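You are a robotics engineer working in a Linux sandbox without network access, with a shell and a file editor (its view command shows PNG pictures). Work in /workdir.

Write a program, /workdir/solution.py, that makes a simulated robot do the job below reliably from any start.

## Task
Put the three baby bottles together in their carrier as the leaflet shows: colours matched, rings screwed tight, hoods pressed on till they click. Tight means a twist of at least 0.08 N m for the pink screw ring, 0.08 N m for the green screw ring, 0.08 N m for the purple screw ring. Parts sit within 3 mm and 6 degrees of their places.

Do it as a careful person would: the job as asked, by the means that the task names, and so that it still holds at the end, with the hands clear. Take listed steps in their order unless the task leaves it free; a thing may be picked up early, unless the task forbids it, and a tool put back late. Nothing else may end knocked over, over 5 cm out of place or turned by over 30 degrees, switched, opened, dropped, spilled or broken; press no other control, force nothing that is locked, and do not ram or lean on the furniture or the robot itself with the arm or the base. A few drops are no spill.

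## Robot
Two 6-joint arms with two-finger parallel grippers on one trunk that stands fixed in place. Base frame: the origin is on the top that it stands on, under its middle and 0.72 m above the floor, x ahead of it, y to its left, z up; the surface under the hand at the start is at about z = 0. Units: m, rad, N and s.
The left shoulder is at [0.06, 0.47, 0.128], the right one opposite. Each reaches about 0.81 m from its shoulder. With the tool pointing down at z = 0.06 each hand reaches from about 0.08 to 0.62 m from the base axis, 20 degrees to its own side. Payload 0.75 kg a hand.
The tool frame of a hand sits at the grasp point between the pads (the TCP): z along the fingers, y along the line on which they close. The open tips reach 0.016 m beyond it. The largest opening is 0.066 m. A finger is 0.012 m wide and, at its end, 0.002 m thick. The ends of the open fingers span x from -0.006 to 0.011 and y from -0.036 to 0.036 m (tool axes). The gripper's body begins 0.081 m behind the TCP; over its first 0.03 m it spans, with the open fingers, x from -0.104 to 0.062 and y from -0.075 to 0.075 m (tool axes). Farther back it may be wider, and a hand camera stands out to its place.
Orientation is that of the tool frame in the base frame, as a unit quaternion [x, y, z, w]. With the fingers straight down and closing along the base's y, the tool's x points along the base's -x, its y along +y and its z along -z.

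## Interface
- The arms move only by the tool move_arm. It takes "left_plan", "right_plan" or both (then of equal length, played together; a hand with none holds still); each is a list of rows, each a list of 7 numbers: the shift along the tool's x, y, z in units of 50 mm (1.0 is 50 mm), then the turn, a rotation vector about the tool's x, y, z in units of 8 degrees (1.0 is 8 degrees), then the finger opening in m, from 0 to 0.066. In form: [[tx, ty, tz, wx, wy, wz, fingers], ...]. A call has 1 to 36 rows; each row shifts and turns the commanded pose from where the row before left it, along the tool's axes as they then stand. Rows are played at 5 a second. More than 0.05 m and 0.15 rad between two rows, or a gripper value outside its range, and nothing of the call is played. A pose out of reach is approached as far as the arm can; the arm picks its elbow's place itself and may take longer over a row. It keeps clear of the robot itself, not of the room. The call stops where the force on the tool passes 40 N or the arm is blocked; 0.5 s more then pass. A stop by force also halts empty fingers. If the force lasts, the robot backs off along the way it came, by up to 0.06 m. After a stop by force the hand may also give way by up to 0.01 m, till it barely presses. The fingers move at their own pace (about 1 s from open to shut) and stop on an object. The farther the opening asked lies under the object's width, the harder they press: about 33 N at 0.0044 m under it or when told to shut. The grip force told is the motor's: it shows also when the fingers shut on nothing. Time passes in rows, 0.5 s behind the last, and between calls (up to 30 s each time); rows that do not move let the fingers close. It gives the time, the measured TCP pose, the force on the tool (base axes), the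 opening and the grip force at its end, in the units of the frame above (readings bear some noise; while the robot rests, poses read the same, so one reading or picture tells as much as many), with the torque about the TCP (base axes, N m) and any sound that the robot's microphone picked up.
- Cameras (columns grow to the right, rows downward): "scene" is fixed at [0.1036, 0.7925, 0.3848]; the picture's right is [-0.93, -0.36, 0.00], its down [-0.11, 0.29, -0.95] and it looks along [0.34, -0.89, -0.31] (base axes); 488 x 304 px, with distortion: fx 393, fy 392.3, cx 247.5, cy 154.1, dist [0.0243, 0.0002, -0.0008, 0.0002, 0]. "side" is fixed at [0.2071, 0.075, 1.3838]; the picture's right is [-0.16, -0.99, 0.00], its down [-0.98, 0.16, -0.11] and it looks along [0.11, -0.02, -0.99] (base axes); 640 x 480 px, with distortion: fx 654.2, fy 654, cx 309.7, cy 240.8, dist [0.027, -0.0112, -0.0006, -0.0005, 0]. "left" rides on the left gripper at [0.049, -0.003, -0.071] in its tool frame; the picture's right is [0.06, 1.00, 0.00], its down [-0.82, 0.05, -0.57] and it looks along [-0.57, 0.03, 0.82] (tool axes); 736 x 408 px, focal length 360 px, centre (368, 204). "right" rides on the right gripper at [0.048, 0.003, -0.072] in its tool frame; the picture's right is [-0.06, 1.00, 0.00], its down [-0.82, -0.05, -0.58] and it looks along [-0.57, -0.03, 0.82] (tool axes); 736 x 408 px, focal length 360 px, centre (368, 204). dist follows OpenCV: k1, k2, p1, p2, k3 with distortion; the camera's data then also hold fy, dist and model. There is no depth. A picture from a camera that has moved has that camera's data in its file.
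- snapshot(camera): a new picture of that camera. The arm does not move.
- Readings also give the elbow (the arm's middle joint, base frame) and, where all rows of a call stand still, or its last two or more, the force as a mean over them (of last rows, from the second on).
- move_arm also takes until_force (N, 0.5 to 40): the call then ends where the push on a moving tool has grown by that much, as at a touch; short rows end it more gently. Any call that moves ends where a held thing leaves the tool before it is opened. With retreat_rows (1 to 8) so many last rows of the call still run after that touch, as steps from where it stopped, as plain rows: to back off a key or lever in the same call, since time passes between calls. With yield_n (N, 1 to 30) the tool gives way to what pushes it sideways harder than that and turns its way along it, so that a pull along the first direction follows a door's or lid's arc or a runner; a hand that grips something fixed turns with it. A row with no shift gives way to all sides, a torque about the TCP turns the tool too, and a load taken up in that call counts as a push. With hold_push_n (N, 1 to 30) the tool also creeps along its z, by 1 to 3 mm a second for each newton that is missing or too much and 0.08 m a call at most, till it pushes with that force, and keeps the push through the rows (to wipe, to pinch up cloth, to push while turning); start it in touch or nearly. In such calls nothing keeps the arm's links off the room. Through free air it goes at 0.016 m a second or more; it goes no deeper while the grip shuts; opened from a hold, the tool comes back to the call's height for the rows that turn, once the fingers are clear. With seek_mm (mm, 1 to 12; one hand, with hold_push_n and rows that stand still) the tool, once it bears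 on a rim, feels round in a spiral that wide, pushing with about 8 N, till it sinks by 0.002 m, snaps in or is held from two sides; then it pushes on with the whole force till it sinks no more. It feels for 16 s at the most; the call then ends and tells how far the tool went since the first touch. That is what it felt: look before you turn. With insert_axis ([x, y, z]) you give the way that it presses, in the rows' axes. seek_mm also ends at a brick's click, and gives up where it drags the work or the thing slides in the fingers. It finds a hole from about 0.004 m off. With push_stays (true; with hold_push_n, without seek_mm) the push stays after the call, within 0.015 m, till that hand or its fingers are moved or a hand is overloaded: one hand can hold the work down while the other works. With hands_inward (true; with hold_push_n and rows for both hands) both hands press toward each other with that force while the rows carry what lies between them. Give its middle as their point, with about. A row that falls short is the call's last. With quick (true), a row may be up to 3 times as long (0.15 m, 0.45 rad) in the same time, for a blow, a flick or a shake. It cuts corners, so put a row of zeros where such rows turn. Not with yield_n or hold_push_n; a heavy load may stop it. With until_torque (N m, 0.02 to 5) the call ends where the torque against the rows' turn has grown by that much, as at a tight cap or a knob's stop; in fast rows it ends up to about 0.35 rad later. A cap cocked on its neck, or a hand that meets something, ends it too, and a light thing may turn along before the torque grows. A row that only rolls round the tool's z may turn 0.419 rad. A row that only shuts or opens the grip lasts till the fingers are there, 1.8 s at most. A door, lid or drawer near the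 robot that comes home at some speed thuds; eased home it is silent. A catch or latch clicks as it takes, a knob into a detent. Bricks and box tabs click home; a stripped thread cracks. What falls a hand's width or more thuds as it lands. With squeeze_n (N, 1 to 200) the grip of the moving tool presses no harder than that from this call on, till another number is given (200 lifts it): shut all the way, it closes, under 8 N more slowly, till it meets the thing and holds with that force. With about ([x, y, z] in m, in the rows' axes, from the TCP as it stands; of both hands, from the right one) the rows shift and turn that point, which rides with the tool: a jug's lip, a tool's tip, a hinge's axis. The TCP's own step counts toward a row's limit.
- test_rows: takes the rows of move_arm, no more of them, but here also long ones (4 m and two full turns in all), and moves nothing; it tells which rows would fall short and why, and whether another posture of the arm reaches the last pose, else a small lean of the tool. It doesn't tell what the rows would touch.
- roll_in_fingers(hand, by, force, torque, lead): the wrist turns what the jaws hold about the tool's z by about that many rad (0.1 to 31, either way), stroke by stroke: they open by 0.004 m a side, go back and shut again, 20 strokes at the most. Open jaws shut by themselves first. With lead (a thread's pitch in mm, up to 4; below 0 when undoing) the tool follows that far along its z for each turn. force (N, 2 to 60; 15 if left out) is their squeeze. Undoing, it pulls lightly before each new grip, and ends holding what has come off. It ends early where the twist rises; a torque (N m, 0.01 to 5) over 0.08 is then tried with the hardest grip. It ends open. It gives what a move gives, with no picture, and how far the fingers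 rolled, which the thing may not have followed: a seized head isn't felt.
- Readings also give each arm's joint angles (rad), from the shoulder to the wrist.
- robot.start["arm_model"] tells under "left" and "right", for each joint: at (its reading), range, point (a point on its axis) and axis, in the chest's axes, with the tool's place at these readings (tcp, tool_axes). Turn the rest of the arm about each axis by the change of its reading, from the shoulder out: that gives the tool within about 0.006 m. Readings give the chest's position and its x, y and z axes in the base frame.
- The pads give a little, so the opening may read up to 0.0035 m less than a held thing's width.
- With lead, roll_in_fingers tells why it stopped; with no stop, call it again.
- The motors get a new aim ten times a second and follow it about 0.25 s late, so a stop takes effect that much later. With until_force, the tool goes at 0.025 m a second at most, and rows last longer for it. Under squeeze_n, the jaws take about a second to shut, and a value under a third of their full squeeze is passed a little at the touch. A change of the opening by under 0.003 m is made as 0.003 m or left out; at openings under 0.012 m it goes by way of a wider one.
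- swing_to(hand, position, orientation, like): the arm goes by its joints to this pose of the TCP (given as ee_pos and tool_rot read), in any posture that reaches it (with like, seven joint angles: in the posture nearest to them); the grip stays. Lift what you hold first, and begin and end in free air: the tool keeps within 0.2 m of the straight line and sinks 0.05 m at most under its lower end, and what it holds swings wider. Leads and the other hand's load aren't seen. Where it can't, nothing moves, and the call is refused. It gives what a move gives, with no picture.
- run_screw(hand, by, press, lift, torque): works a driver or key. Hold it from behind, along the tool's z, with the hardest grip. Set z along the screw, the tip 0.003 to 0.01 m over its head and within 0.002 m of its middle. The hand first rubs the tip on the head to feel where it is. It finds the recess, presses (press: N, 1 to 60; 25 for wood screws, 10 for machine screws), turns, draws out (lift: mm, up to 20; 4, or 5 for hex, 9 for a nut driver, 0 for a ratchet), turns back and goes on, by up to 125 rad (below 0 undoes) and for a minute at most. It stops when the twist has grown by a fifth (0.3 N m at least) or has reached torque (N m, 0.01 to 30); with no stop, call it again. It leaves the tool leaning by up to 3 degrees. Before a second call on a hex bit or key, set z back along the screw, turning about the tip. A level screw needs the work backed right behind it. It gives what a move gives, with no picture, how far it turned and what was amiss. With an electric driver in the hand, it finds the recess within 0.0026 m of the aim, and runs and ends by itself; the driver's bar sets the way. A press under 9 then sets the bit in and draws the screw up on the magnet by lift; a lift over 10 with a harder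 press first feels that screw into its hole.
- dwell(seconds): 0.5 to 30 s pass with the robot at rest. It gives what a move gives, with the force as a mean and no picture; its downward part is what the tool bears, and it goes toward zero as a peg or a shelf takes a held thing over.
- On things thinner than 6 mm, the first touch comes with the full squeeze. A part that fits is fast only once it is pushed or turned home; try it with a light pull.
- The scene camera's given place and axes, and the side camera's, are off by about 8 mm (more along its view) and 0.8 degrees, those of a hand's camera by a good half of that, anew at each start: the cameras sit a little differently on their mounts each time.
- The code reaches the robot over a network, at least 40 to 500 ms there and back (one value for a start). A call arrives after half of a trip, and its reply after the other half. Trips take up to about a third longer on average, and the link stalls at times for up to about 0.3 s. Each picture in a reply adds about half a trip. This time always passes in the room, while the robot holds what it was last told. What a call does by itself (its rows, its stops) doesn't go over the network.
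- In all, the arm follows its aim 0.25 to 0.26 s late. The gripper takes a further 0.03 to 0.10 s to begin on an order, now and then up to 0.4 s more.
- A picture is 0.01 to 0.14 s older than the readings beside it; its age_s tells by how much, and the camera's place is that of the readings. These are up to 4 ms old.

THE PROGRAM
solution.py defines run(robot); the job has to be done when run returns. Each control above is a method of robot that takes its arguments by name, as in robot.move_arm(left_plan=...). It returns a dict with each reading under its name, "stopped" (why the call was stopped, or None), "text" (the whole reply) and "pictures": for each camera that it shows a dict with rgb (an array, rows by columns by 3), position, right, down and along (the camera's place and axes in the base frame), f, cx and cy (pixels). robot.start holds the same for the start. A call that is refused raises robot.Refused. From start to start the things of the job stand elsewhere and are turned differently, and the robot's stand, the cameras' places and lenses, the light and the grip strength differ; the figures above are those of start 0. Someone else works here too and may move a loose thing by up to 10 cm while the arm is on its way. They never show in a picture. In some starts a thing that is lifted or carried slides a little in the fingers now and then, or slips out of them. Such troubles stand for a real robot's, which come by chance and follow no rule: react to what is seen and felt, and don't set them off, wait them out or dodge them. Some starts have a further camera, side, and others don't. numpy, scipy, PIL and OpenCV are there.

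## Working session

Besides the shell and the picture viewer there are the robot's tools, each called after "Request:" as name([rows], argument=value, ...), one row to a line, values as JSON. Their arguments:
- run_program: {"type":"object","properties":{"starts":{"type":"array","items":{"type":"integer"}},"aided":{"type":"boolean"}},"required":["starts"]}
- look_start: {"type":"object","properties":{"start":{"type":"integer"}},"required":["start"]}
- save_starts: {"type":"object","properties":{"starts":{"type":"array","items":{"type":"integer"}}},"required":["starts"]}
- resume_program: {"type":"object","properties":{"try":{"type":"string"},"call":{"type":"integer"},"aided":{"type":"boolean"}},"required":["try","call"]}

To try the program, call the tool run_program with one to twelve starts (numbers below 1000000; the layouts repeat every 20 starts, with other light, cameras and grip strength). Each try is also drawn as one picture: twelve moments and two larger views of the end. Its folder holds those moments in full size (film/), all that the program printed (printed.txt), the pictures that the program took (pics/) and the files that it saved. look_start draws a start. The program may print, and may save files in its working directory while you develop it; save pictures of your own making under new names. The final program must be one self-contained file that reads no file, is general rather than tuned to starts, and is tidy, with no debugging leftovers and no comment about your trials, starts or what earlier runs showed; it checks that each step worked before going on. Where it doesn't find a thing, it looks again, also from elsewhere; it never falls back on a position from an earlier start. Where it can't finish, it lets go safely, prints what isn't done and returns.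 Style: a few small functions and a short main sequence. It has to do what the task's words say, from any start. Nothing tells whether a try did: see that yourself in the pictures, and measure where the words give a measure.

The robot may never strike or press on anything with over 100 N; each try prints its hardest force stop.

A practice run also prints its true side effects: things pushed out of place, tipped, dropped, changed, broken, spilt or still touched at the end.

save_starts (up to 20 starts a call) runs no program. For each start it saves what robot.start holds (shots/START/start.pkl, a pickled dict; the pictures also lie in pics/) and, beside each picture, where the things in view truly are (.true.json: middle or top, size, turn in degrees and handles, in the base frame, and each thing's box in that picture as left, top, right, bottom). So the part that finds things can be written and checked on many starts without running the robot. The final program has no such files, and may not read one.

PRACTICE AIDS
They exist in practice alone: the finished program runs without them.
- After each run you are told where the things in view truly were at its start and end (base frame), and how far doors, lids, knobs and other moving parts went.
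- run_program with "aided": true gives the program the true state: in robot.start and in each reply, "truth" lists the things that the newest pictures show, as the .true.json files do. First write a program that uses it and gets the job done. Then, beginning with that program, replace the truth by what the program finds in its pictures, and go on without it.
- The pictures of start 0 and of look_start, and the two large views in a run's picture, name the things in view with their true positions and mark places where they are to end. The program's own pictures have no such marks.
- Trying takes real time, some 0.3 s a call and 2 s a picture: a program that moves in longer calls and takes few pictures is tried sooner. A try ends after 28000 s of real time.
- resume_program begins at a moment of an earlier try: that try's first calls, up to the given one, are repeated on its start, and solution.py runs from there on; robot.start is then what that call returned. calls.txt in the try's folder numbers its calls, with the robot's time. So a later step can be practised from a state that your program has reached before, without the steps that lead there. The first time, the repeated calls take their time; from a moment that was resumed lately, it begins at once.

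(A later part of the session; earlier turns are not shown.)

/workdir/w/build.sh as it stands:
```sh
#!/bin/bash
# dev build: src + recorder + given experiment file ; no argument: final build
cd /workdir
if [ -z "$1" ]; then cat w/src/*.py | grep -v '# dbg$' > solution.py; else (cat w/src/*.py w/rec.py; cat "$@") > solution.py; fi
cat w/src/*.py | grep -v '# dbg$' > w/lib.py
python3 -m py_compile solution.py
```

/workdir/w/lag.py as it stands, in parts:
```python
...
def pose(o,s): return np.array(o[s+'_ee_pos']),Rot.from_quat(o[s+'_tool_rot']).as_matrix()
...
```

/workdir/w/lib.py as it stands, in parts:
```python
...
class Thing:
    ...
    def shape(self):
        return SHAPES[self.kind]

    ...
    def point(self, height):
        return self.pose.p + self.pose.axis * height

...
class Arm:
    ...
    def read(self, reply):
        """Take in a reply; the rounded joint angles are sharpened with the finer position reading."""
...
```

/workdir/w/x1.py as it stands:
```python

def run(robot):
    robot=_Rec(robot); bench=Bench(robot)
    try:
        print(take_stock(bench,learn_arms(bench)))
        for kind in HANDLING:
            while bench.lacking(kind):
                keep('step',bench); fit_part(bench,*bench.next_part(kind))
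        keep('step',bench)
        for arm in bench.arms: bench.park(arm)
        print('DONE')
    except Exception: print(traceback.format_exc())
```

```bash
cd /workdir/w; cat src/50_plan.py src/60_skills.py
```

```text
# ---------------------------------------------------------------- the bench and room to move

@dataclass
class Handling:
    """How one kind of part is gripped and put in."""
    grip_height: float  # of the fingertips, over the part's foot
    squeeze: float
    seat: float  # of the part's foot, over the socket's floor
    mouth: float  # how far over its seat the part may first meet an edge
    rest: float  # how far over its seat it rests until it is screwed or pressed home
    push: float


HANDLING = {
    "bottle": Handling(0.066, 20, 0, 0.028, 0, 8),
    "valve": Handling(0.0175, 20, 0.0928, 0.0113, 0, 8),
    "teat": Handling(0.009, 5, 0.107, 0.011, 0, 2),
    "ring": Handling(0.008, 30, 0.0938, 0.0166, 0.005, 5),
    "hood": Handling(0.014, 15, 0.11, 0.0065, 0.0017, 0),
}
FINGERTIP = np.array([0.0026, 0, 0.0157])
TILTS = (0, 6, 12, 18, 24, 30, -8, -16)
HEADINGS = np.radians(np.arange(0, 360, 15))


def hand_points(opening):
    """Sample points on the fingers, the gripper's body and its camera, in the tool frame."""
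    fingers = [(x, side * (opening / 2 + y), FINGERTIP[2] - back)
               for back in np.arange(0, 0.1, 0.011) for x in np.linspace(-0.004 - 0.33 * back, 0.009 + 0.18 * back, 3)
               for y in (0.1 * back, 0.003 + 0.44 * back) for side in (1, -1)]
    body = itertools.product(np.linspace(-0.104, 0.062, 8), np.linspace(-0.075, 0.075, 7), (-0.081, -0.125))
    camera = itertools.product((0.035, 0.07), (-0.022, 0, 0.022), (-0.058,))
    return np.array([*fingers, *body, *camera])


def hull_points(shape):
    angles = np.linspace(0, 2 * np.pi, 10, endpoint=False)
    return np.array([(shape.radius * np.cos(a), shape.radius * np.sin(a), h) for a in angles for h in np.linspace(0, shape.height, 3)])


def cylinder_gap(points, radius, height):
    side, top = np.hypot(points[..., 0], points[..., 1]) - radius, points[..., 2] - height
    return np.hypot(np.maximum(side, 0), np.maximum(top, 0)) + np.minimum(np.maximum(side, top), 0)


def grip_at(height, tilt, tip=FINGERTIP):
    """The tool's pose in a part's frame with its tip on the part's axis, tilted by so many degrees."""
    R = spin(1, -np.radians(tilt)) @ FINGERS_DOWN
    return Pose(UP * height - R @ tip, R)


def grip_on(kind, tilt):
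    return grip_at(HANDLING[kind].grip_height, tilt)


def headed(pose, heading):
    """The same place and axis, turned about that axis."""
    return Pose(pose.p, swing(UP, pose.axis) @ spin(2, heading))


def backed(tool, distance, aside=0.0):
    return tool.shifted(tool.R @ [aside, 0, -distance])


def drawn_back(tool, thing):
    """The tool, drawn back along its fingers until they are clear of thing."""
    height = thing.from_base(tool.apply(FINGERTIP))[2]
    return backed(tool, thing.shape.height - height + 0.014)


class Bench:
    """Both arms and all that is known about the things before them."""

    def __init__(self, robot):
        self.robot = robot
        self.arms = [Arm(robot, side) for side in ("left", "right")]
        self.carrier = None
        self.stacks = {}
        self.loose = []
        self.floor = MAT_TOP + SHAPES["bottle"].height
        self.busy = None

    @property
    def things(self):
        return self.loose + [thing for stack in self.stacks.values() for thing in stack]

    def others(self, thing):
        return [other for other in self.things if other is not thing]

    def clearance(self, tools, local, ignore=()):
        """For each tool pose, the gap between these points and all things, the leaflet and the robot's feet."""
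        points = np.array([tool.apply(local) for tool in tools])
        gaps = [cylinder_gap(points, 0.05, 1)]
        gaps += [cylinder_gap(points - arm.shoulder * [1, 1, 0], *size) for arm in self.arms for size in ((0.11, 0.03), (0.08, 0.18))]
        if self.carrier is not None:
            gaps.append((self.carrier[0] + 0.19 - points[..., 0]) * np.cos(0.5) + points[..., 2] * np.sin(0.5))
        near = np.array([tool.p for tool in tools])
        for thing in self.things:
            if thing not in ignore and np.linalg.norm(near - thing.middle, axis=1).min() < 0.28:
                gaps.append(cylinder_gap(thing.pose.inverse().apply(points), thing.shape.radius, thing.shape.height))
        return np.min(gaps, axis=(0, 2))

    def headroom(self, arm, path):
        """For joint poses in free air, the gap between the hand with its load and everything else."""
        local = hand_points(arm.opening)
        if arm.held:
            local = np.vstack([local, arm.held.hold.apply(hull_points(arm.held.shape))])
        tools = [arm.tool_at(q) for q in path]
        return np.minimum(self.clearance(tools, local), [tool.apply(local)[:, 2].min() - self.floor for tool in tools])

    def route(self, arm, goal):
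        """Joint waypoints to goal: straight if there is room, else with the shoulder raised as far as needed."""
        start, raised = arm.joints, np.array([0, -1, 0, 0, 0, 0])
        ends, end_gaps = np.array([arm.tool_at(q).p for q in (start, goal)]), self.headroom(arm, [start, goal])
        best = (-np.inf, None)
        for first, last in sorted(itertools.product((0, 0.06, 0.14, 0.25, 0.4, 0.6), repeat=2), key=sum):
            corners = [start, start + raised * first, goal + raised * last, goal]
            path = [a + (b - a) * t for a, b in zip(corners, corners[1:]) for t in np.linspace(0, 1, 2 + int(abs(b - a)[:5].max() / 0.04 + abs(b - a)[5] / 0.2))]
            from_ends = np.linalg.norm(np.array([arm.tool_at(q).p for q in path])[:, None] - ends, axis=2)
            spare = (self.headroom(arm, path) - np.minimum((end_gaps + 0.25 * from_ends).min(1), 0.03)).min()
            if spare > best[0]:
                best = (spare, [q for q, lift in zip(corners[1:3], (first, last)) if lift for _ in range(2)] + [goal])
            if spare > -0.002:
                break
        if best[0] < -0.015:
            raise Trouble(f"the {arm.side} hand has no free way to {np.round(ends[1], 3)}")
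        return best[1]

    def park(self, arm):
        point = arm.shoulder + [0.2, 0, 0.16]
        arm.glide(self.route(arm, arm.solve(Pose(point, arm.attitude(point)))), 0.035)

    def travel(self, arm, goal):
        """Move one arm through free air, with the other one out of its way."""
        if self.busy is not arm:
            self.park(self.arms[arm is self.arms[0]])
            self.busy = arm
        arm.glide(self.route(arm, goal), 0.025 if arm.held else 0.035)

    def grip_cost(self, arm, thing, tool, rise):
        """How awkward it is to grip or leave thing with this tool pose and carry it rise upward; inf if impossible."""
        tools = [tool, tool.shifted(UP * rise), drawn_back(tool, thing)]
        joints = [arm.solve(each) for each in tools]
        if any(q is None or q[2] < 0.42 or q[4] < 0.35 or abs(q[5]) > 2.7 for q in joints):
            return np.inf
        local = hand_points(WIDE_OPEN)
        gap, over_floor = self.clearance(tools, local, [thing, *self.stack_under(thing)]).min(), tool.apply(local)[:, 2].min()
        if gap < 0.004 or over_floor < 0.003:
            return np.inf
        stretch = max(0.7 - min(q[2] for q in joints), 0)
        return 100 * max(0.02 - gap, 0) + 100 * max(0.01 - over_floor, 0) + 3 * stretch + 0.15 * abs(joints[0][5]) + 0.3 * abs(joints[0][3])

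    def stack_under(self, thing):
        return [part for stack in self.stacks.values() for part in stack
                if np.linalg.norm((stack[0].pose.p - thing.pose.p)[:2]) < 0.02]

    def best_heading(self, arm, thing, hold, rise):
        """The cheapest turn of thing about its axis when the tool holds it like this: (cost, tool pose)."""
        tools = [headed(thing.pose, heading) @ hold for heading in HEADINGS]
        return min(((self.grip_cost(arm, thing, tool, rise), tool) for tool in tools), key=lambda option: option[0])

    def rise_over(self, thing):
        """How far over its place thing is carried, to pass over what it is put onto."""
        tops = [part.point(part.shape.height)[2] for part in self.stack_under(thing) if part is not thing]
        return max([thing.pose.p[2] + 0.015, *tops]) + 0.012 - thing.pose.p[2]

    def best_carry(self, thing, place, arms):
        """The cheapest way for one arm to take thing to place: (cost, arm, tilt)."""
        goal, options = replace(thing, pose=place), [(np.inf, None, 0)]
        for arm, tilt in itertools.product(arms, TILTS):
            cost = (tilt / 18) ** 2
            for end in (goal, thing):
                if cost < min(option[0] for option in options):
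                    cost += self.best_heading(arm, end, grip_on(thing.kind, tilt), self.rise_over(end))[0]
            options.append((cost, arm, tilt))
        return min(options, key=lambda option: option[0])

    def free_places(self, thing):
        """Places on the mat before the carrier with room for thing, roomiest first."""
        places = [np.array([self.carrier[0] - ahead, y, MAT_TOP]) for ahead in (0.09, 0.115, 0.14) for y in np.arange(-0.12, 0.121, 0.02)]
        room = [min(np.linalg.norm((place - other.middle)[:2]) - other.shape.radius for other in self.others(thing)) for place in places]
        order = np.argsort([abs(place[1]) * 0.3 - min(gap, 0.09) for place, gap in zip(places, room)])
        return [upright(places[k]) for k in order if room[k] > thing.shape.radius + 0.012]

    def next_carry(self, thing, place):
        """Arm, tilt and place of the next carry: straight to place, or to where the other arm can take over."""
        cost, arm, tilt = self.best_carry(thing, place, self.arms)
        best = (cost, arm, tilt, place)
        if cost > RELAY_COST:
            home, taker = thing.pose, min(self.arms, key=lambda arm: np.linalg.norm(arm.shoulder - place.p))
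            for relay in self.free_places(thing)[:6]:
                cost, arm, tilt = self.best_carry(thing, relay, self.arms)
                thing.pose = relay
                cost += RELAY_COST + self.best_carry(thing, place, [taker])[0]
                thing.pose = home
                best = min(best, (cost, arm, tilt, relay), key=lambda option: option[0])
        if best[0] == np.inf:
            raise Trouble(f"no hand can take the {thing.name} to its place")
        return best

    def seat(self, kind, colour):
        return upright(self.stacks[colour][0].pose.p + UP * HANDLING[kind].seat)

    def lacking(self, kind):
        """The colours of the sockets that have no part of this kind yet."""
        return [colour for colour in COLOURS if all(part.kind != kind for part in self.stacks[colour])]

    def next_part(self, kind):
        """The loose part to fit next and its socket's colour, from the easiest pairing of parts and sockets."""
        colours, parts = self.lacking(kind), [thing for thing in self.loose if thing.kind == kind]
        costs = {(part, colour): min(self.best_carry(part, self.seat(kind, colour), self.arms)[0], 2 * RELAY_COST)
                 for part in parts for colour in colours if part.colour == colour or part.colour not in COLOURS}
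        if not costs:
            raise Trouble(f"no {kind} for the {colours[0]} socket is to be seen")
        for (part, colour) in costs:
            costs[part, colour] -= 3 * RELAY_COST * (self.stacks[colour][0] in self.stack_under(part))
        pairings = [[pair for pair in zip(parts, order) if pair in costs] for order in itertools.permutations(colours)]
        return min(min(pairings, key=lambda pairs: (-len(pairs), sum(map(costs.get, pairs)))), key=costs.get)


RELAY_COST = 2.5

# ---------------------------------------------------------------- finding things

PARTS = [(kind, colour) for kind in ("bottle", "ring", "hood") for colour in COLOURS] + [("valve", "blue"), ("teat", "amber")] * 3
SURVEY_SPOTS = [(0.08, 0.25), (-0.03, 0.3), (-0.19, 0.27), (-0.19, 0.05)]  # ahead of the carrier and toward the arm


def look_from(bench, arm, point, *viewing):
    """A list with the picture of point from that viewpoint; empty if the arm cannot get there."""
    q = viewpoint(arm, point, *viewing)
    if q is None or bench.headroom(arm, [q])[0] < 0.005:
        return []
    bench.travel(arm, q)
    return [arm.look()]


def learn_arms(bench):
    """Find the carrier, and calibrate both arms on it. Returns the pictures taken."""
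    for arm, aside in itertools.product(bench.arms, (0, 0.12, -0.12)):
        views = look_from(bench, arm, np.array([0.38, aside, 0.03]), 0.42, 20, 0, 0, 20)
        score, place = find_carrier(views[0]) if views else (0, None)
        if score > 0.4:
            break
    else:
        raise Trouble("the carrier is not to be seen")
    bench.carrier = place
    around = []
    for arm in bench.arms:
        side = np.sign(arm.shoulder[1])
        for distance, tilt, roll, lean in CALIBRATION_LOOKS:
            views += look_from(bench, arm, np.r_[place[:2], 0.04], distance, tilt, roll * side, lean * side)
        around += look_around(bench, arm)
    on_fingers = [finger_edges([view for view in views + around if view.arm is arm]) for arm in bench.arms]
    for _ in range(2):
        on_sockets = [match for match in (socket_edges(view, place) for view in views) if match]
        place, residual = calibrate(bench.arms, place, on_sockets, on_fingers)
        for view in views + around:
            view.relocate()
    print("calibrated", len(views), len(on_sockets), residual, mm(place), [mm(a.calibration) for a in bench.arms])  # dbg
    if residual > 1 or min(sum(match[0].arm is arm for match in on_sockets) for arm in bench.arms) < 4:
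        raise Trouble("the pictures of the carrier do not agree")
    bench.carrier = place
    bench.stacks = {socket.colour: [socket] for socket in carrier_sockets(place)}
    return views + around


def look_around(bench, arm, roll=0):
    side = np.sign(arm.shoulder[1])
    return [view for ahead, aside in SURVEY_SPOTS
            for view in look_from(bench, arm, np.r_[bench.carrier[:2] + [ahead, side * aside], 0.02], 0.38, -12, roll, 0, 24)]


def take_stock(bench, views):
    """List the loose parts anew from these pictures. Returns those that should be there but were not seen."""
    placed = [part for stack in bench.stacks.values() for part in stack]
    wanted = list(PARTS)
    for part in placed:
        if part.kind != "socket":
            wanted.remove((part.kind, part.colour))
    candidates = [candidate for part in sorted(set(wanted)) for candidate in search(views, *part, wanted.count(part), placed)]
    bench.loose = []
    for score, thing in sorted(candidates, key=lambda candidate: -candidate[0]):
        apart = all(np.linalg.norm((thing.middle - other.middle)[:2]) > 0.03 for other in bench.things)
        if score > 0.6 and apart and (thing.kind, thing.colour) in wanted:
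            wanted.remove((thing.kind, thing.colour))
            bench.loose.append(thing)
            print("found", thing.name, round(score, 2), mm(thing.middle), deg(thing.pose.axis))  # dbg
    bench.floor = MAT_TOP
    keep("stock", bench, None, views)  # dbg
    return wanted


def look_again(bench):
    return take_stock(bench, [view for arm in bench.arms for view in look_around(bench, arm)])


def look_closely(bench, arm, tool):
    """A picture from this tool pose, as a list; empty if the hand does not fit there."""
    q = arm.solve(tool)
    if q is None or bench.headroom(arm, [q])[0] < 0.004:
        return []
    bench.travel(arm, q)
    return [arm.look()]


def side_look(bench, arm, tool):
    """A picture that shows what lies before the fingers at tool more from the side."""
    for back, aside in ((0.03, 0.06), (0.06, 0.06), (0.06, 0.03), (0.08, 0)):
        views = look_closely(bench, arm, backed(tool, back, aside))
        if views:
            return views
    return []


def locate(bench, thing, views, spread=(0.006, 0.006, 0.004, 0.15, 0.15, 0.01)):
    """Refit thing to the pictures; whether they show it there."""
    before = thing.pose
    if angle_between(thing.pose.axis, UP) < 0.12:
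        thing.pose = upright(thing.pose.p)
    fit(views, [thing], bench.others(thing), spread, 16, 8)
    score = agreement(views, thing, bench.others(thing), 2)
    print("  locate", thing.name, round(score, 2), mm(thing.pose.p), "moved", mm(thing.pose.p - before.p), deg(thing.pose.axis))  # dbg
    keep("locate", bench, thing, views)  # dbg
    if score < 0.55:
        thing.pose = before
    return score >= 0.55


def look_back_at(bench, arm, thing):
    """Draw the open fingers back from thing, and see where it is."""
    tool = drawn_back(arm.tool, thing)
    arm.glide(arm.line(tool), 0.015)
    if not locate(bench, thing, [arm.look()] + side_look(bench, arm, tool)):
        raise Trouble(f"the {thing.name} is not where it was left")
```

```bash
cd /workdir/w; cat src/70_handle.py rec.py xs.py; cat off.py ov.py jt.py
```

```text
# ---------------------------------------------------------------- picking and placing

def check_hold(bench, arm, view):
    """Measure how the held thing sits in the fingers."""
    thing = arm.held
    if thing.kind == "teat":
        thing.squash = min((arm.opening + 0.0007) / (2 * thing.shape.radius_at(HANDLING["teat"].grip_height)), 1)
    thing.pose = view.tool @ thing.hold
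    fit([view], [thing], bench.things, (0.003, 0.001, 0.004, 0.04, 0.12, 0.01), 20, 24, view.tool @ upright(FINGERTIP))
    score = agreement([view], thing, bench.things, 2.5)
    hold = view.tool.inverse() @ thing.pose
    print("  hold", thing.name, round(score, 2), mm(arm.opening), mm(hold.p - thing.hold.p), deg(hold.axis, thing.hold.axis))  # dbg
    keep("hold", bench, thing, [view])  # dbg
    if score < 0.4 or arm.opening < 0.005:
        raise Trouble(f"the {thing.name} is not in the {arm.side} hand")
    thing.hold = hold


def reach_in(arm, tool, tip=FINGERTIP):
    """Move the open fingers straight to tool, and exactly so at their tip."""
    arm.glide(arm.line(backed(tool, 0.005)), 0.015)
    arm.glide(arm.line(tool), 0.01)
    arm.trim(tip, tool.apply(tip))
    print("  at grip", mm(tool.inverse().apply(arm.tool.apply(tip)) - tip), deg(tool.axis, arm.tool.axis))  # dbg


def pick(bench, arm, thing, tilt):
    """Look at thing from close by, grip it and lift it clear."""
    grip, rise, views = grip_on(thing.kind, tilt), bench.rise_over(thing), []
    for look in (side_look, look_closely):
        tool = bench.best_heading(arm, thing, grip, rise)[1]
        views += look(bench, arm, drawn_back(tool, thing))
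        if not (views and locate(bench, thing, views)):
            raise Trouble(f"the {thing.name} is not where it was")
    part = tool @ grip.inverse()
    thing.pose = Pose(thing.pose.p, swing(part.axis, thing.pose.axis) @ part.R)
    reach_in(arm, thing.pose @ grip)
    thing.hold = arm.tool.inverse() @ thing.pose
    thing.hold.p[1] = 0
    arm.set_grip(0, HANDLING[thing.kind].squeeze)
    print("  gripped", mm(arm.opening), arm.reply[f"{arm.side}_grip_force"])  # dbg
    arm.held = thing
    bench.loose.remove(thing)
    arm.glide(arm.line(arm.tool.shifted(UP * rise)), 0.015)
    check_hold(bench, arm, arm.look())


def carried_to(arm, tool, foot):
    """The pose nearest to tool in which the held thing stands upright with its foot there."""
    part = tool @ arm.held.hold
    return Pose(foot, swing(part.axis, UP) @ part.R) @ arm.held.hold.inverse()


def sight_stack(bench, arm, view, stack):
    """Where the next part has to go, as one picture of a socket's contents shows it: (x, y)."""
    parts = stack[-2:] if len(stack) > 2 else stack[-1:]
    before = parts[-1].pose.p  # dbg
    for part in parts:
        fit([view], [part], [arm.held, *bench.others(part)], (0.003, 0.003, 0.0005, 0.01, 0.01, 0.01), 8)
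    score = agreement([view], stack[-1], [arm.held, *bench.others(stack[-1])], 2)
    print("  stack", stack[-1].name, round(score, 2), mm(parts[-1].pose.p - before))  # dbg
    keep("stack", bench, stack[-1], [view])  # dbg
    if score < 0.4:
        raise Trouble(f"the {stack[-1].name} is not where it was")
    top = stack[-1]
    mouths = [top.point(top.shape.height)] + [stack[-2].middle] * (top.kind == "teat")
    return np.mean(mouths, 0)[:2]


def bring_over(bench, arm, place, stack=()):
    """Carry the held thing over place, and check it and the stack there. Returns the tool pose that sets it down."""
    thing = arm.held
    thing.pose = place
    rise = bench.rise_over(thing)
    cost, tool = bench.best_heading(arm, thing, thing.hold.inverse(), rise)
    if cost == np.inf:
        raise Trouble(f"the {arm.side} hand cannot set the {thing.name} down there")
    above = tool.shifted(UP * rise)
    beside = sorted((above.shifted(above.R[:, 1] * side) for side in (0.05, -0.05)), key=lambda pose: np.linalg.norm(pose.p - arm.tool.p))
    for pose in [*beside, *(pose.shifted(UP * 0.03) for pose in beside), backed(above, 0, 0.06)] if stack else []:
        views = look_closely(bench, arm, pose)
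        if views:
            place = upright(np.r_[sight_stack(bench, arm, views[0], stack), place.p[2]])
            break
    bench.travel(arm, arm.solve(above))
    check_hold(bench, arm, arm.look())
    return carried_to(arm, tool, place.p)


def lower_to(arm, tool, height):
    """Bring the held thing's foot exactly this high over where tool sets it down."""
    arm.glide(arm.line(tool.shifted(UP * (height + 0.005))), 0.012)
    arm.glide(arm.line(tool.shifted(UP * (height + 0.001))), 0.012)
    arm.trim(arm.held.hold.p, tool.apply(arm.held.hold.p) + UP * height, 0.0006)
    print("  lowered", mm(arm.tool.apply(arm.held.hold.p) - tool.apply(arm.held.hold.p)), deg((arm.tool @ arm.held.hold).axis))  # dbg


def feel_in(arm, tool, inside):
    """Lower the held thing in small steps until it is inside; where it meets an edge, back off and try beside it."""
    foot = arm.held.hold.p
    seat = tool.apply(foot)
    for attempt in range(8):
        target = seat + spin(2, 2.4 * attempt)[0] * 0.0006 * np.sqrt(attempt)
        height, gain = arm.tool.apply(foot)[2] - seat[2], 1
        if attempt:
            arm.trim(foot, target + UP * (height + 0.003))
            height = arm.tool.apply(foot)[2] - seat[2]
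        while gain > 0.001:
            if height < inside:
                return
            arm.nudge(foot, target + UP * (height - 0.003))
            gain, height = height - (arm.tool.apply(foot)[2] - seat[2]), arm.tool.apply(foot)[2] - seat[2]
            print("    peck", attempt, mm(arm.tool.apply(foot) - seat))  # dbg
    raise Trouble(f"the {arm.held.name} does not go in")


def push_home(arm, tool, rest, force):
    """Lower the held thing to where it rests and push, the harder the longer it stays high."""
    arm.follow(arm.line(tool.shifted(UP * rest), 0.004), 0.005)
    for extra in (0, 0, 0.5, 1, 2):
        arm.bear(force * (1 + extra))
        gap = arm.tool.apply(arm.held.hold.p) - tool.apply(arm.held.hold.p)
        print("    push", arm.force, mm(gap), arm.reply[f"{arm.side}_contact_force"])  # dbg
        if gap[2] < rest + 0.0015:
            break
    arm.bear(0)


def let_go(bench, arm):
    """Open the fingers, and count the thing as loose where it was."""
    thing = arm.held
    thing.pose = arm.tool @ thing.hold
    arm.held, thing.hold, thing.squash = None, None, 1
    bench.loose.append(thing)
    arm.set_grip(WIDE_OPEN)


def set_down(bench, arm, place):
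    thing, tool = arm.held, bring_over(bench, arm, place)
    lower_to(arm, tool, 0.002)
    arm.nudge(thing.hold.p, place.p - UP * 0.0005)
    let_go(bench, arm)
    look_back_at(bench, arm, thing)


def insert(bench, arm, colour):
    """Put the held part onto the stack in this socket. A hood is let fall the last bit, which centres it."""
    thing, handling = arm.held, HANDLING[arm.held.kind]
    tool = bring_over(bench, arm, bench.seat(thing.kind, colour), bench.stacks[colour])
    if thing.kind == "hood":
        lower_to(arm, tool, handling.mouth + 0.0015)
    else:
        lower_to(arm, tool, handling.mouth + 0.003)
        feel_in(arm, tool, min(handling.mouth - 0.006, handling.rest + 0.003 + 0.02 * (thing.kind != "ring")))
        push_home(arm, tool, handling.rest, handling.push)
    resting = upright(tool.apply(thing.hold.p) + UP * handling.rest)
    let_go(bench, arm)
    thing.pose = resting
    look_back_at(bench, arm, thing)


def offset_from_seat(bench, thing, colour):
    """How far thing is off its seat: sideways, upward and in tilt (degrees)."""
    gap = thing.pose.p - bench.seat(thing.kind, colour).p
    return np.hypot(*gap[:2]), gap[2], np.degrees(angle_between(thing.pose.axis, UP))


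def is_seated(bench, thing, colour, over=0.0):
    aside, height, tilt = offset_from_seat(bench, thing, colour)
    print("  SEAT", thing.name, colour, mm([aside, height]), round(tilt, 1))  # dbg
    return aside < 0.004 and height < over + 0.002 and tilt < 4


# ---------------------------------------------------------------- screwing and pressing

ROLL_TIP = FINGERTIP * [0, 1, 1]
TIGHT = 0.125


def best_stroke(bench, ring):
    """The arm, grip and run of headings that turn the ring farthest with the least tilt of the hand."""
    options = []
    for arm, tilt in itertools.product(bench.arms, (0, 6, 9, 12, 15, 18)):
        grip = grip_at(0.01, tilt, ROLL_TIP)
        ahead = np.arctan2(*(ring.pose.p - arm.shoulder)[1::-1])
        for half in range(135 if tilt == 0 else 60, 29, -15):
            headings = ahead + np.radians(np.arange(half, -half - 1, -15))
            if all(bench.grip_cost(arm, ring, headed(ring.pose, heading) @ grip, 0) < np.inf for heading in headings):
                options.append((half - 5 * tilt, arm, grip, headings))
                break
    if not options:
        raise Trouble(f"no hand can turn the {ring.name}")
    return max(options, key=lambda option: option[0])[1:]


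def sweep(arm, place, grip, headings, pace=0.035):
    """Turn the hand about the upright axis at place, through these headings."""
    path = [arm.solve(headed(place, heading) @ grip) for heading in headings]
    if any(q is None for q in path):
        raise Trouble(f"the {arm.side} hand has no room to turn")
    arm.follow(path, pace)


def stroke(arm, place, grip, headings, force):
    """Grip the ring, turn it while bearing down so that the bottle holds still, and let go. Returns the twists felt."""
    arm.trim(ROLL_TIP, (place @ grip).apply(ROLL_TIP))
    arm.set_grip(0, HANDLING["ring"].squeeze)
    if arm.opening < 0.04:
        raise Trouble("the ring is not between the fingers")
    arm.bear(force)
    twists = []
    for part in np.array_split(headings[1:], max(len(headings) // 3, 3)):
        sunk = arm.tool.apply(ROLL_TIP)[2] - (place @ grip).apply(ROLL_TIP)[2]
        sweep(arm, place.shifted(UP * sunk), grip, part, 0.025)
        twists.append(arm.twist)
        print("    turn", force, mm(arm.tool.apply(ROLL_TIP) - (place @ grip).apply(ROLL_TIP)), round(arm.twist, 2), arm.reply[f"{arm.side}_contact_force"], mm(arm.opening))  # dbg
    arm.bear(0)
    arm.set_grip(WIDE_OPEN)
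    return twists


def screw_on(bench, ring, colour):
    """Screw the ring down until the twist, less the wrist's own friction, is well over what counts as tight."""
    place = upright(np.r_[ring.pose.p[:2], bench.seat("ring", colour).p[2]])
    arm, grip, headings = best_stroke(bench, replace(ring, pose=place))
    print("SCREW", arm.side, deg(grip.axis, -UP), len(headings))  # dbg
    tool = headed(place, headings[1]) @ grip
    bench.travel(arm, arm.solve(drawn_back(tool, bench.stacks[colour][-1])))
    reach_in(arm, tool, ROLL_TIP)
    frictions, twists, turned = [], [], 0
    while turned < 22:
        sweep(arm, place, grip, headings[1::-1] if turned == 0 else headings[::-1])
        frictions.append(-arm.twist)
        twists += stroke(arm, place, grip, headings, 14 if turned < 1 else 22 if turned < 14 else 29)
        turned += headings[0] - headings[-1]
        felt = np.array(twists[-3:]) - np.mean(frictions)
        print("  stroke", round(np.degrees(turned)), np.array(frictions), felt)  # dbg
        if felt.mean() > TIGHT and felt.min() > 0.08:
            break
    ring.pose = place
    look_back_at(bench, arm, ring)
    if turned >= 22 or not is_seated(bench, ring, colour):
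        raise Trouble(f"the {ring.name} does not get tight")


def press_on(bench, hood, colour):
    """Press on the hood's top with the shut fingers, harder and harder, until it clicks."""
    options = [(*bench.best_heading(arm, hood, grip_at(hood.shape.height, tilt), 0), arm, tilt) for arm in bench.arms for tilt in TILTS[:5]]
    cost, tool, arm, _ = min(options, key=lambda option: option[0] + (option[3] / 12) ** 2)
    if cost == np.inf:
        raise Trouble(f"no hand can press the {hood.name}")
    print("PRESS", arm.side, _)  # dbg
    top, snaps = tool.apply(FINGERTIP), arm.snaps
    bench.travel(arm, arm.solve(backed(tool, 0.014)))
    arm.set_grip(0, 15)
    arm.glide(arm.line(backed(tool, 0.005)), 0.01)
    arm.trim(FINGERTIP, top + UP * 0.003)
    for height in (0, -0.002):
        arm.nudge(FINGERTIP, top + UP * height)
    for force in range(8, 33, 4):
        arm.bear(force)
        print("    press", force, mm(arm.tool.apply(FINGERTIP) - top), arm.reply[f"{arm.side}_contact_force"])  # dbg
        if arm.snaps > snaps:
            break
    arm.bear(0)
    arm.glide(arm.line(backed(tool, 0.014)), 0.015)
    arm.set_grip(WIDE_OPEN)
    look_back_at(bench, arm, hood)
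    if arm.snaps == snaps or not is_seated(bench, hood, colour):
        raise Trouble(f"the {hood.name} did not click")


# ---------------------------------------------------------------- the job

def fit_part(bench, thing, colour):
    """Bring one part to its socket, by way of the mat if need be, and make it fast."""
    place = bench.seat(thing.kind, colour)
    for _ in range(6):
        if is_seated(bench, thing, colour, HANDLING[thing.kind].rest + 0.001):
            break
        cost, arm, tilt, goal = bench.next_carry(thing, place)
        print("CARRY", thing.name, "to", colour, arm.side, tilt, round(cost, 1), "direct" if goal is place else mm(goal.p))  # dbg
        pick(bench, arm, thing, tilt)
        if goal is place:
            insert(bench, arm, colour)
        else:
            set_down(bench, arm, goal)
    else:
        raise Trouble(f"the {thing.name} does not sit right")
    keep("step", bench)  # dbg
    if thing.kind == "ring":
        screw_on(bench, thing, colour)
    if thing.kind == "hood":
        press_on(bench, thing, colour)
    bench.loose.remove(thing)
    bench.stacks[colour].append(thing)

import pickle as _pk, builtins as _b, time, re, traceback
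np.set_printoptions(precision=2, suppress=True, linewidth=200)
_N=[0]
class _Rec:
    def __init__(s,robot):
        s._r=robot; s.Refused=robot.Refused; s.start=robot.start; s._f=open('rec.pkl','wb'); s._put('start',{},robot.start)
    def _put(s,name,kw,o):
        o=dict(o); o['pictures']={c:{k:v for k,v in p.items() if k!='rgb'} for c,p in o.get('pictures',{}).items()}
        _pk.dump((name,kw,o),s._f); s._f.flush()
        extra=[l for l in o.get('text','').split('\n') if not re.match(r'(time_s|left[_ ]|right[_ ]|chest)',l)]
        if name not in ('start','snapshot') and extra: print('   TEXT',name,' | '.join(extra)[:400])
    def __getattr__(s,name):
        fn=getattr(s._r,name)
        def call(**kw):
            o=fn(**kw); _N[0]+=1; s._put(name,kw,o); return o
        return call
_LOGF=open('log.txt','w'); _STF=open('state.pkl','wb')
def print(*a,**k): _b.print(f'[{_N[0]}]',*a,file=_LOGF,flush=True,**k)
def mm(v): return (np.array(v)*1000).round(1)
def deg(a,b=UP): return round(float(np.degrees(angle_between(a,b))),1)
def tup(t): return (t.kind,t.colour,t.pose.p,t.pose.R,None if t.hold is None else (t.hold.p,t.hold.R),t.squash)
def keep(tag,bench,thing=None,views=()):
    _pk.dump(dict(tag=tag,call=_N[0],thing=thing and tup(thing),loose=[tup(t) for t in bench.loose],stacks={c:[tup(t) for t in s] for c,s in bench.stacks.items()},carrier=bench.carrier,
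      arms=[dict(calibration=a.calibration,lags=a.lags,aim=a.aim,sent=a.sent,force=a.force,grip=a.grip,given=(a.given_mount.p,a.given_mount.R),shoulder=a.shoulder,held=a.held and tup(a.held)) for a in bench.arms],busy=bench.busy and bench.busy.side,views=[v.call for v in views]),_STF); _STF.flush()

def _loads(f):
    f=open(f,'rb'); out=[]
    while True:
        try: out.append(_pk.load(f))
        except EOFError: return out
def untup(t): return Thing(t[0],t[1],Pose(t[2],t[3]),None if t[4] is None else Pose(*t[4]),*t[5:])
def resumed(robot,run,call):
    """Bench as it was at a kept 'step' state; the record of the earlier calls is copied."""
    R=_loads(f'/workdir/runs/{run}/rec.pkl')[:call+1]; st=[s for s in _loads(f'/workdir/runs/{run}/state.pkl') if s['call']==call and s['tag']=='step'][-1]
    rec=_Rec(robot); rec._f=open('rec.pkl','wb'); rec.start=R[0][2]
    for r in R: _pk.dump(r,rec._f)
    _N[0]=call; b=Bench(rec); b.carrier=st['carrier']; b.floor=MAT_TOP
    b.loose=[untup(t) for t in st['loose']]; b.stacks={c:[untup(t) for t in s] for c,s in st['stacks'].items()}
    last=next(r[2] for r in R[::-1] if r[0] not in ('snapshot','test_rows'))
    for a,d in zip(b.arms,st['arms']):
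        a.calibration,a.lags,a.aim,a.grip=d['calibration'],d['lags'],d['aim'],d['grip']; a.sent=d.get('sent',d['aim']); a.force=d.get('force',0); a.read(last)
        a.held=d['held'] and untup(d['held'])
        if st['busy']==a.side: b.busy=a
    return b

def status(arm,tag,place,local=np.zeros(3)):
    t=arm.tool; r=arm.reply
    print('  ',tag,mm(t.apply(local)-place),deg(t.axis,-UP),'roll',round(np.degrees(arm.joints[5])),'lag',mm(arm.aim[5]-arm.joints[5]),'F',r[f'{arm.side}_contact_force'],'Tz',r[f'{arm.side}_wrist_torque'][2],'open',mm(arm.opening),r[f'{arm.side}_grip_force'],r['stopped'] or '',end=' ')

def tell(robot,camera,y):
    o=robot.snapshot(camera=camera); T=o.get('truth',[]); T=T['things'] if isinstance(T,dict) else T
    D={t['name'].split()[-1]:t for t in T if abs(t['centre'][0]-.385)<.02 and abs(t['centre'][1]-y)<.02}
    _b.print('||',' | '.join(f"{k} {[round(c*1000) for c in t['centre']]} {t['yaw']:.0f} t{t['tilt']}" for k,t in D.items() if k in ('ring','bottle','hood')),'rel',(D['bottle']['yaw']-D['ring']['yaw'])%360 if 'ring' in D and 'bottle' in D else '',file=_LOGF,flush=True)

def roll_to(arm,degrees,step=12):
    a=arm.aim.copy(); b=a.copy(); b[5]=np.radians(degrees); n=int(abs(b[5]-a[5])/np.radians(step))+1
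    arm.play([a+(b-a)*(k+1)/n for k in range(n)]+[b])
import sys; sys.path.insert(0,'/workdir/w')
from lib import *
import lib, time
from ld import load,rgb
from truth import truth
np.set_printoptions(precision=4,suppress=True,linewidth=200)
class Fake:
    def __init__(s,start): s.start=start
    def snapshot(s,camera): return {'pictures':{camera:rgb(s.next['pictures'][camera])}}
def views_of(run,calib=None):
    R=load(run); f=Fake(R[0][2]); arms=[Arm(f,'left'),Arm(f,'right')]; V=[]
    if calib is not None:
        for a,c in zip(arms,calib): a.calibration=c.copy()
    for k,(name,kw,o) in enumerate(R[1:]):
        if name=='snapshot':
            a=arms[kw['camera']=='right']; f.next=o; v=a.look(); v.file=o['pictures'][kw['camera']]['file']; v.call=k+1; V.append(v)
        else:
            for a in arms: a.read(o)
    return arms,V
def draw(view,things,others=(),scale=1,box=None):
    im=np.clip(view.image*255/np.percentile(view.image,99.5),0,255).astype(np.uint8)
    x0,y0,x1,y1=box or (0,0,*view.size)
    im=cv2.resize(im[y0:y1,x0:x1],None,fx=scale,fy=scale,interpolation=cv2.INTER_CUBIC)
    for t in things:
        for p in view.visible_contour(t,[o for o in (*others,*things) if o is not t])[1]:
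            u=np.round((p-[x0,y0]+.5)*scale-.5).astype(int)
            if 0<=u[0]<im.shape[1] and 0<=u[1]<im.shape[0]: cv2.circle(im,tuple(map(int,u)),0 if scale<3 else 1,(255,255,0),-1)
    return im
def crop(view,things,others=(),half=60,size=300,marks=True):
    c=np.round(view.project(np.mean([t.middle for t in things],0))).astype(int); c=np.clip(c,half,view.size-half)
    return cv2.resize(draw(view,things if marks else [],others,max(1,round(size/2/half)),(c[0]-half,c[1]-half,c[0]+half,c[1]+half)),(size,size),interpolation=cv2.INTER_AREA)
def show(ims,cols):
    h=max(i.shape[0] for i in ims); w=max(i.shape[1] for i in ims); M=np.zeros((h*((len(ims)+cols-1)//cols),w*cols,3),np.uint8)
    for k,i in enumerate(ims): M[k//cols*h:k//cols*h+i.shape[0],k%cols*w:k%cols*w+i.shape[1]]=i
    cv2.imwrite('/workdir/w/a.png',M[...,::-1])
import pickle
def states(run):
    f=open(run+'/state.pkl','rb'); out=[]
    while True:
        try: out.append(pickle.load(f))
        except EOFError: return out
def untup(t): return Thing(t[0],t[1],Pose(t[2],t[3]),None if t[4] is None else Pose(*t[4]),*t[5:])
class Run:
    def __init__(s,run):
        import glob
        s.dir=run if '/' in run else glob.glob(f'/workdir/runs/{run}')[0]; s.R=load(s.dir); s.S=states(s.dir); s.f=Fake(s.R[0][2]); s.arms=[Arm(s.f,'left'),Arm(s.f,'right')]
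        for a,d in zip(s.arms,s.S[-1]['arms']): a.calibration=d['calibration'].copy(); a.given_mount=Pose(*d['given']); a.shoulder=d['shoulder']
    def view(s,call):
        name,kw,o=s.R[call]; a=s.arms[kw['camera']=='right']
        a.read(next(r[2] for r in s.R[call::-1] if r[0]!='snapshot')); s.f.next=o; v=a.look(); v.call=call; return v
    def case(s,st):
        th=untup(st['thing']) if st['thing'] else None
        oth=[untup(t) for t in st['loose']+[u for k in st['stacks'].values() for u in k] if th is None or not np.allclose(t[2],th.pose.p)]
        return th,[s.view(c) for c in st['views']],oth
    def at(s,call): return s.case([st for st in s.S if st['call']==call and st['views']][-1])
def label(im,t): cv2.putText(im,str(t),(3,14),0,.5,(255,255,255),1); return im
# ov.py RUN call call ... : overlays of kept states
from off import *
r=Run(sys.argv[1]); ims=[]
for c in map(int,sys.argv[2:]):
    th,V,oth=r.at(c)
    for v in V: ims.append(label(draw(v,[th],oth,1,(150,0,590,408)),f'{c}:{v.call}'))
show(ims,4)
# jt.py RUN side first last : joints, commanded pose increments
from off import *
r=Run(sys.argv[1]); a=r.arms[sys.argv[2]=='right']; c0,c1=int(sys.argv[3]),int(sys.argv[4])
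np.set_printoptions(precision=1,suppress=True,linewidth=200)
cmd=None; prev=None; cal=a.calibration.copy()
def ik(p):
    a.calibration=0*cal; q=a.solve(p); a.calibration=cal; return q
for k,(name,kw,o) in enumerate(r.R[:c1+1]):
    if name=='swing_to' and kw['hand']==a.side: cmd=Pose(np.array(kw['position']),Rotation.from_quat(kw['orientation']).as_matrix())
    if name=='move_arm' and a.side+'_plan' in kw and cmd is not None:
        for row in kw[a.side+'_plan']: cmd=cmd@Pose(np.array(row[:3])*.05,turn(np.radians(np.array(row[3:6])*8)))
        if k>=c0:
            a.read(o); q=ik(cmd)
            if prev is not None: print(k,len(kw[a.side+'_plan']),'daim',(q-prev[1])*1e3,'dq',(a.joints-prev[0])*1e3,'lead',(q-a.joints)*1e3,'dtip',(a.tool.apply(FINGERTIP)-prev[2])*1e3)
            prev=(a.joints.copy(),q,a.tool.apply(FINGERTIP))
```

```bash
cd /workdir/w; ./build.sh w/x1.py
```

```text
(no output)
```

Request:
run_program(starts=[0,1])

```text
start 0: the program ran to its end; ended at 116 s after 70 calls; force stops 0; side effects: fb bottle pink is still touched; picture: runs/020_start0/film.png
truly, at the start (base frame, m): pink baby bottle middle [0.378, 0.329, 0.06], turned 96.0 degrees; air valve middle [0.29, 0.102, 0.021], turned -95.0 degrees; rubber teat middle [0.188, -0.073, 0.025], turned 162.0 degrees; green baby bottle middle [0.508, 0.31, 0.06], turned -66.0 degrees; air valve middle [0.134, 0.166, 0.013], turned -31.0 degrees; rubber teat middle [0.175, 0.008, 0.021], turned -76.0 degrees; purple baby bottle middle [0.381, 0.196, 0.06], turned 102.0 degrees; air valve middle [0.22, 0.273, 0.021], turned -133.0 degrees; rubber teat middle [0.221, 0.103, 0.029], turned 169.0 degrees; pink screw ring middle [0.5, -0.215, 0.02], turned -94.0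 degrees; pink bottle hood middle [0.479, -0.33, 0.031], turned -77.0 degrees; green screw ring middle [0.4, -0.215, 0.02], turned -92.0 degrees; green bottle hood middle [0.389, -0.331, 0.031], turned -48.0 degrees; purple screw ring middle [0.298, -0.266, 0.02], turned -25.0 degrees; purple bottle hood middle [0.189, -0.183, 0.028], turned -33.0 degrees; bottle carrier middle [0.385, -0.01, 0.026], turned -90.0 degrees
truly, at the end (base frame, m): pink baby bottle middle [0.422, 0.112, 0.11], turned 67.0 degrees; air valve middle [0.29, 0.102, 0.021], turned -95.0 degrees; rubber teat middle [0.188, -0.073, 0.025], turned 162.0 degrees; green baby bottle middle [0.508, 0.31, 0.06], turned -66.0 degrees; air valve middle [0.134, 0.166, 0.013], turned -31.0 degrees; rubber teat middle [0.175, 0.008, 0.021], turned -76.0 degrees; purple baby bottle middle [0.381, 0.196, 0.06], turned 102.0 degrees; air valve middle [0.22, 0.273, 0.021], turned -133.0 degrees; rubber teat middle [0.221, 0.103, 0.029], turned 169.0 degrees; pink screw ring middle [0.5, -0.215, 0.02], turned -94.0 degrees; pink bottle hood middle [0.479, -0.33, 0.031], turned -77.0 degrees; green screw ring middle [0.4, -0.215, 0.02], turned -92.0 degrees; green bottle hood middle [0.389, -0.331, 0.031], turned -48.0 degrees; purple screw ring middle [0.298, -0.266, 0.02], turned -25.0 degrees; purple bottle hood middle [0.189, -0.183, 0.028], turned -33.0 degrees; bottle carrier middle [0.385, -0.01, 0.026], turned -90.0 degrees

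start 1: the program ran to its end; ended at 122 s after 70 calls; force stops 0; side effects: fb bottle pink is still touched; picture: runs/020_start1/film.png
truly, at the start (base frame, m): pink baby bottle middle [0.419, 0.314, 0.06], turned 18.0 degrees; air valve middle [0.211, 0.217, 0.021], turned -112.0 degrees; rubber teat middle [0.207, -0.044, 0.029], turned -92.0 degrees; green baby bottle middle [0.506, 0.243, 0.06], turned -103.0 degrees; air valve middle [0.249, 0.053, 0.021], turned -74.0 degrees; rubber teat middle [0.158, 0.131, 0.021], turned -23.0 degrees; purple baby bottle middle [0.333, 0.202, 0.06], turned 41.0 degrees; air valve middle [0.295, -0.087, 0.021], turned 43.0 degrees; rubber teat middle [0.218, -0.119, 0.029], turned -154.0 degrees; pink screw ring middle [0.479, -0.234, 0.02], turned -171.0 degrees; pink bottle hood middle [0.528, -0.335, 0.031], turned 30.0 degrees; green screw ring middle [0.4, -0.215, 0.02], turned -92.0 degrees; green bottle hood middle [0.4, -0.305, 0.031], turned -84.0 degrees; purple screw ring middle [0.196, -0.289, 0.017], turned -169.0 degrees; purple bottle hood middle [0.286, -0.284, 0.031], turned 83.0 degrees; bottle carrier middle [0.385, -0.01, 0.026], turned -90.0 degrees
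truly, at the end (base frame, m): pink baby bottle middle [0.42, 0.113, 0.108], turned -12.0 degrees; air valve middle [0.211, 0.217, 0.021], turned -112.0 degrees; rubber teat middle [0.207, -0.044, 0.029], turned -92.0 degrees; green baby bottle middle [0.506, 0.243, 0.06], turned -103.0 degrees; air valve middle [0.249, 0.053, 0.021], turned -74.0 degrees; rubber teat middle [0.158, 0.131, 0.021], turned -23.0 degrees; purple baby bottle middle [0.333, 0.202, 0.06], turned 41.0 degrees; air valve middle [0.295, -0.087, 0.021], turned 43.0 degrees; rubber teat middle [0.218, -0.119, 0.029], turned -154.0 degrees; pink screw ring middle [0.479, -0.234, 0.02], turned -171.0 degrees; pink bottle hood middle [0.528, -0.335, 0.031], turned 30.0 degrees; green screw ring middle [0.4, -0.215, 0.02], turned -92.0 degrees; green bottle hood middle [0.4, -0.305, 0.031], turned -84.0 degrees; purple screw ring middle [0.196, -0.289, 0.017], turned -169.0 degrees; purple bottle hood middle [0.286, -0.284, 0.031], turned 83.0 degrees; bottle carrier middle [0.385, -0.01, 0.026], turned -90.0 degrees
```

```bash
cd /workdir; tail -25 runs/020_start0/log.txt; tail -18 runs/020_start1/log.txt
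```

```text
[58]   SEAT pink bottle pink [251.2  -8.6] 0.1
[58] CARRY pink bottle to pink left 0 0.0 direct
[61]   locate pink bottle 0.83 [381.2 326.9   8.2] moved [-0.1 -0.1  0.8] 0.4
[63]   locate pink bottle 0.89 [381.2 326.9   8.5] moved [ 0.  -0.   0.4] 0.2
[65]   at grip [ 0.1 -0.4  0. ] 0.1
[66]   gripped 50.5 18.4
[68]   hold pink bottle 0.77 50.5 [-0.9  0.1 -0.8] 0.0
[70]   stack pink socket 0.65 [ 0.  0. -0.]
[70] Traceback (most recent call last):
  File "solution.py", line 1490, in run
    keep('step',bench); fit_part(bench,*bench.next_part(kind))
                        ~~~~~~~~^^^^^^^^^^^^^^^^^^^^^^^^^^^^^^
  File "solution.py", line 1426, in fit_part
    insert(bench, arm, colour)
    ~~~~~~^^^^^^^^^^^^^^^^^^^^
  File "solution.py", line 1290, in insert
    tool = bring_over(bench, arm, bench.seat(thing.kind, colour), bench.stacks[colour])
  File "solution.py", line 1224, in bring_over
    place = upright(np.r_[sight_stack(bench, arm, views[0], stack), place.p[2]])
                          ~~~~~~~~~~~^^^^^^^^^^^^^^^^^^^^^^^^^^^^^
  File "solution.py", line 1207, in sight_stack
    mouths = [top.point(top.shape.height)] + [stack[-2].middle] * (top.kind == "teat")
                                              ~~~~~^^^^
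IndexError: list index out of range

[70]   stack pink socket 0.59 [ 0.1 -0.2  0. ]
[70] Traceback (most recent call last):
  File "solution.py", line 1490, in run
    keep('step',bench); fit_part(bench,*bench.next_part(kind))
                        ~~~~~~~~^^^^^^^^^^^^^^^^^^^^^^^^^^^^^^
  File "solution.py", line 1426, in fit_part
    insert(bench, arm, colour)
    ~~~~~~^^^^^^^^^^^^^^^^^^^^
  File "solution.py", line 1290, in insert
    tool = bring_over(bench, arm, bench.seat(thing.kind, colour), bench.stacks[colour])
  File "solution.py", line 1224, in bring_over
    place = upright(np.r_[sight_stack(bench, arm, views[0], stack), place.p[2]])
                          ~~~~~~~~~~~^^^^^^^^^^^^^^^^^^^^^^^^^^^^^
  File "solution.py", line 1207, in sight_stack
    mouths = [top.point(top.shape.height)] + [stack[-2].middle] * (top.kind == "teat")
                                              ~~~~~^^^^
IndexError: list index out of range
```

```bash
cd /workdir/w; python3 - <<'E'
import re
f='src/70_handle.py'; s=open(f).read()
s=s.replace('''    top = stack[-1]
    mouths = [top.point(top.shape.height)] + [stack[-2].middle] * (top.kind == "teat")
    return np.mean(mouths, 0)[:2]
''','''    top = stack[-1]
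    return ((top.pose.p + stack[-2].pose.p) / 2 if top.kind == "teat" else top.point(top.shape.height))[:2]
''')
open(f,'w').write(s)
E
./build.sh w/x1.py
```

```text
(no output)
```

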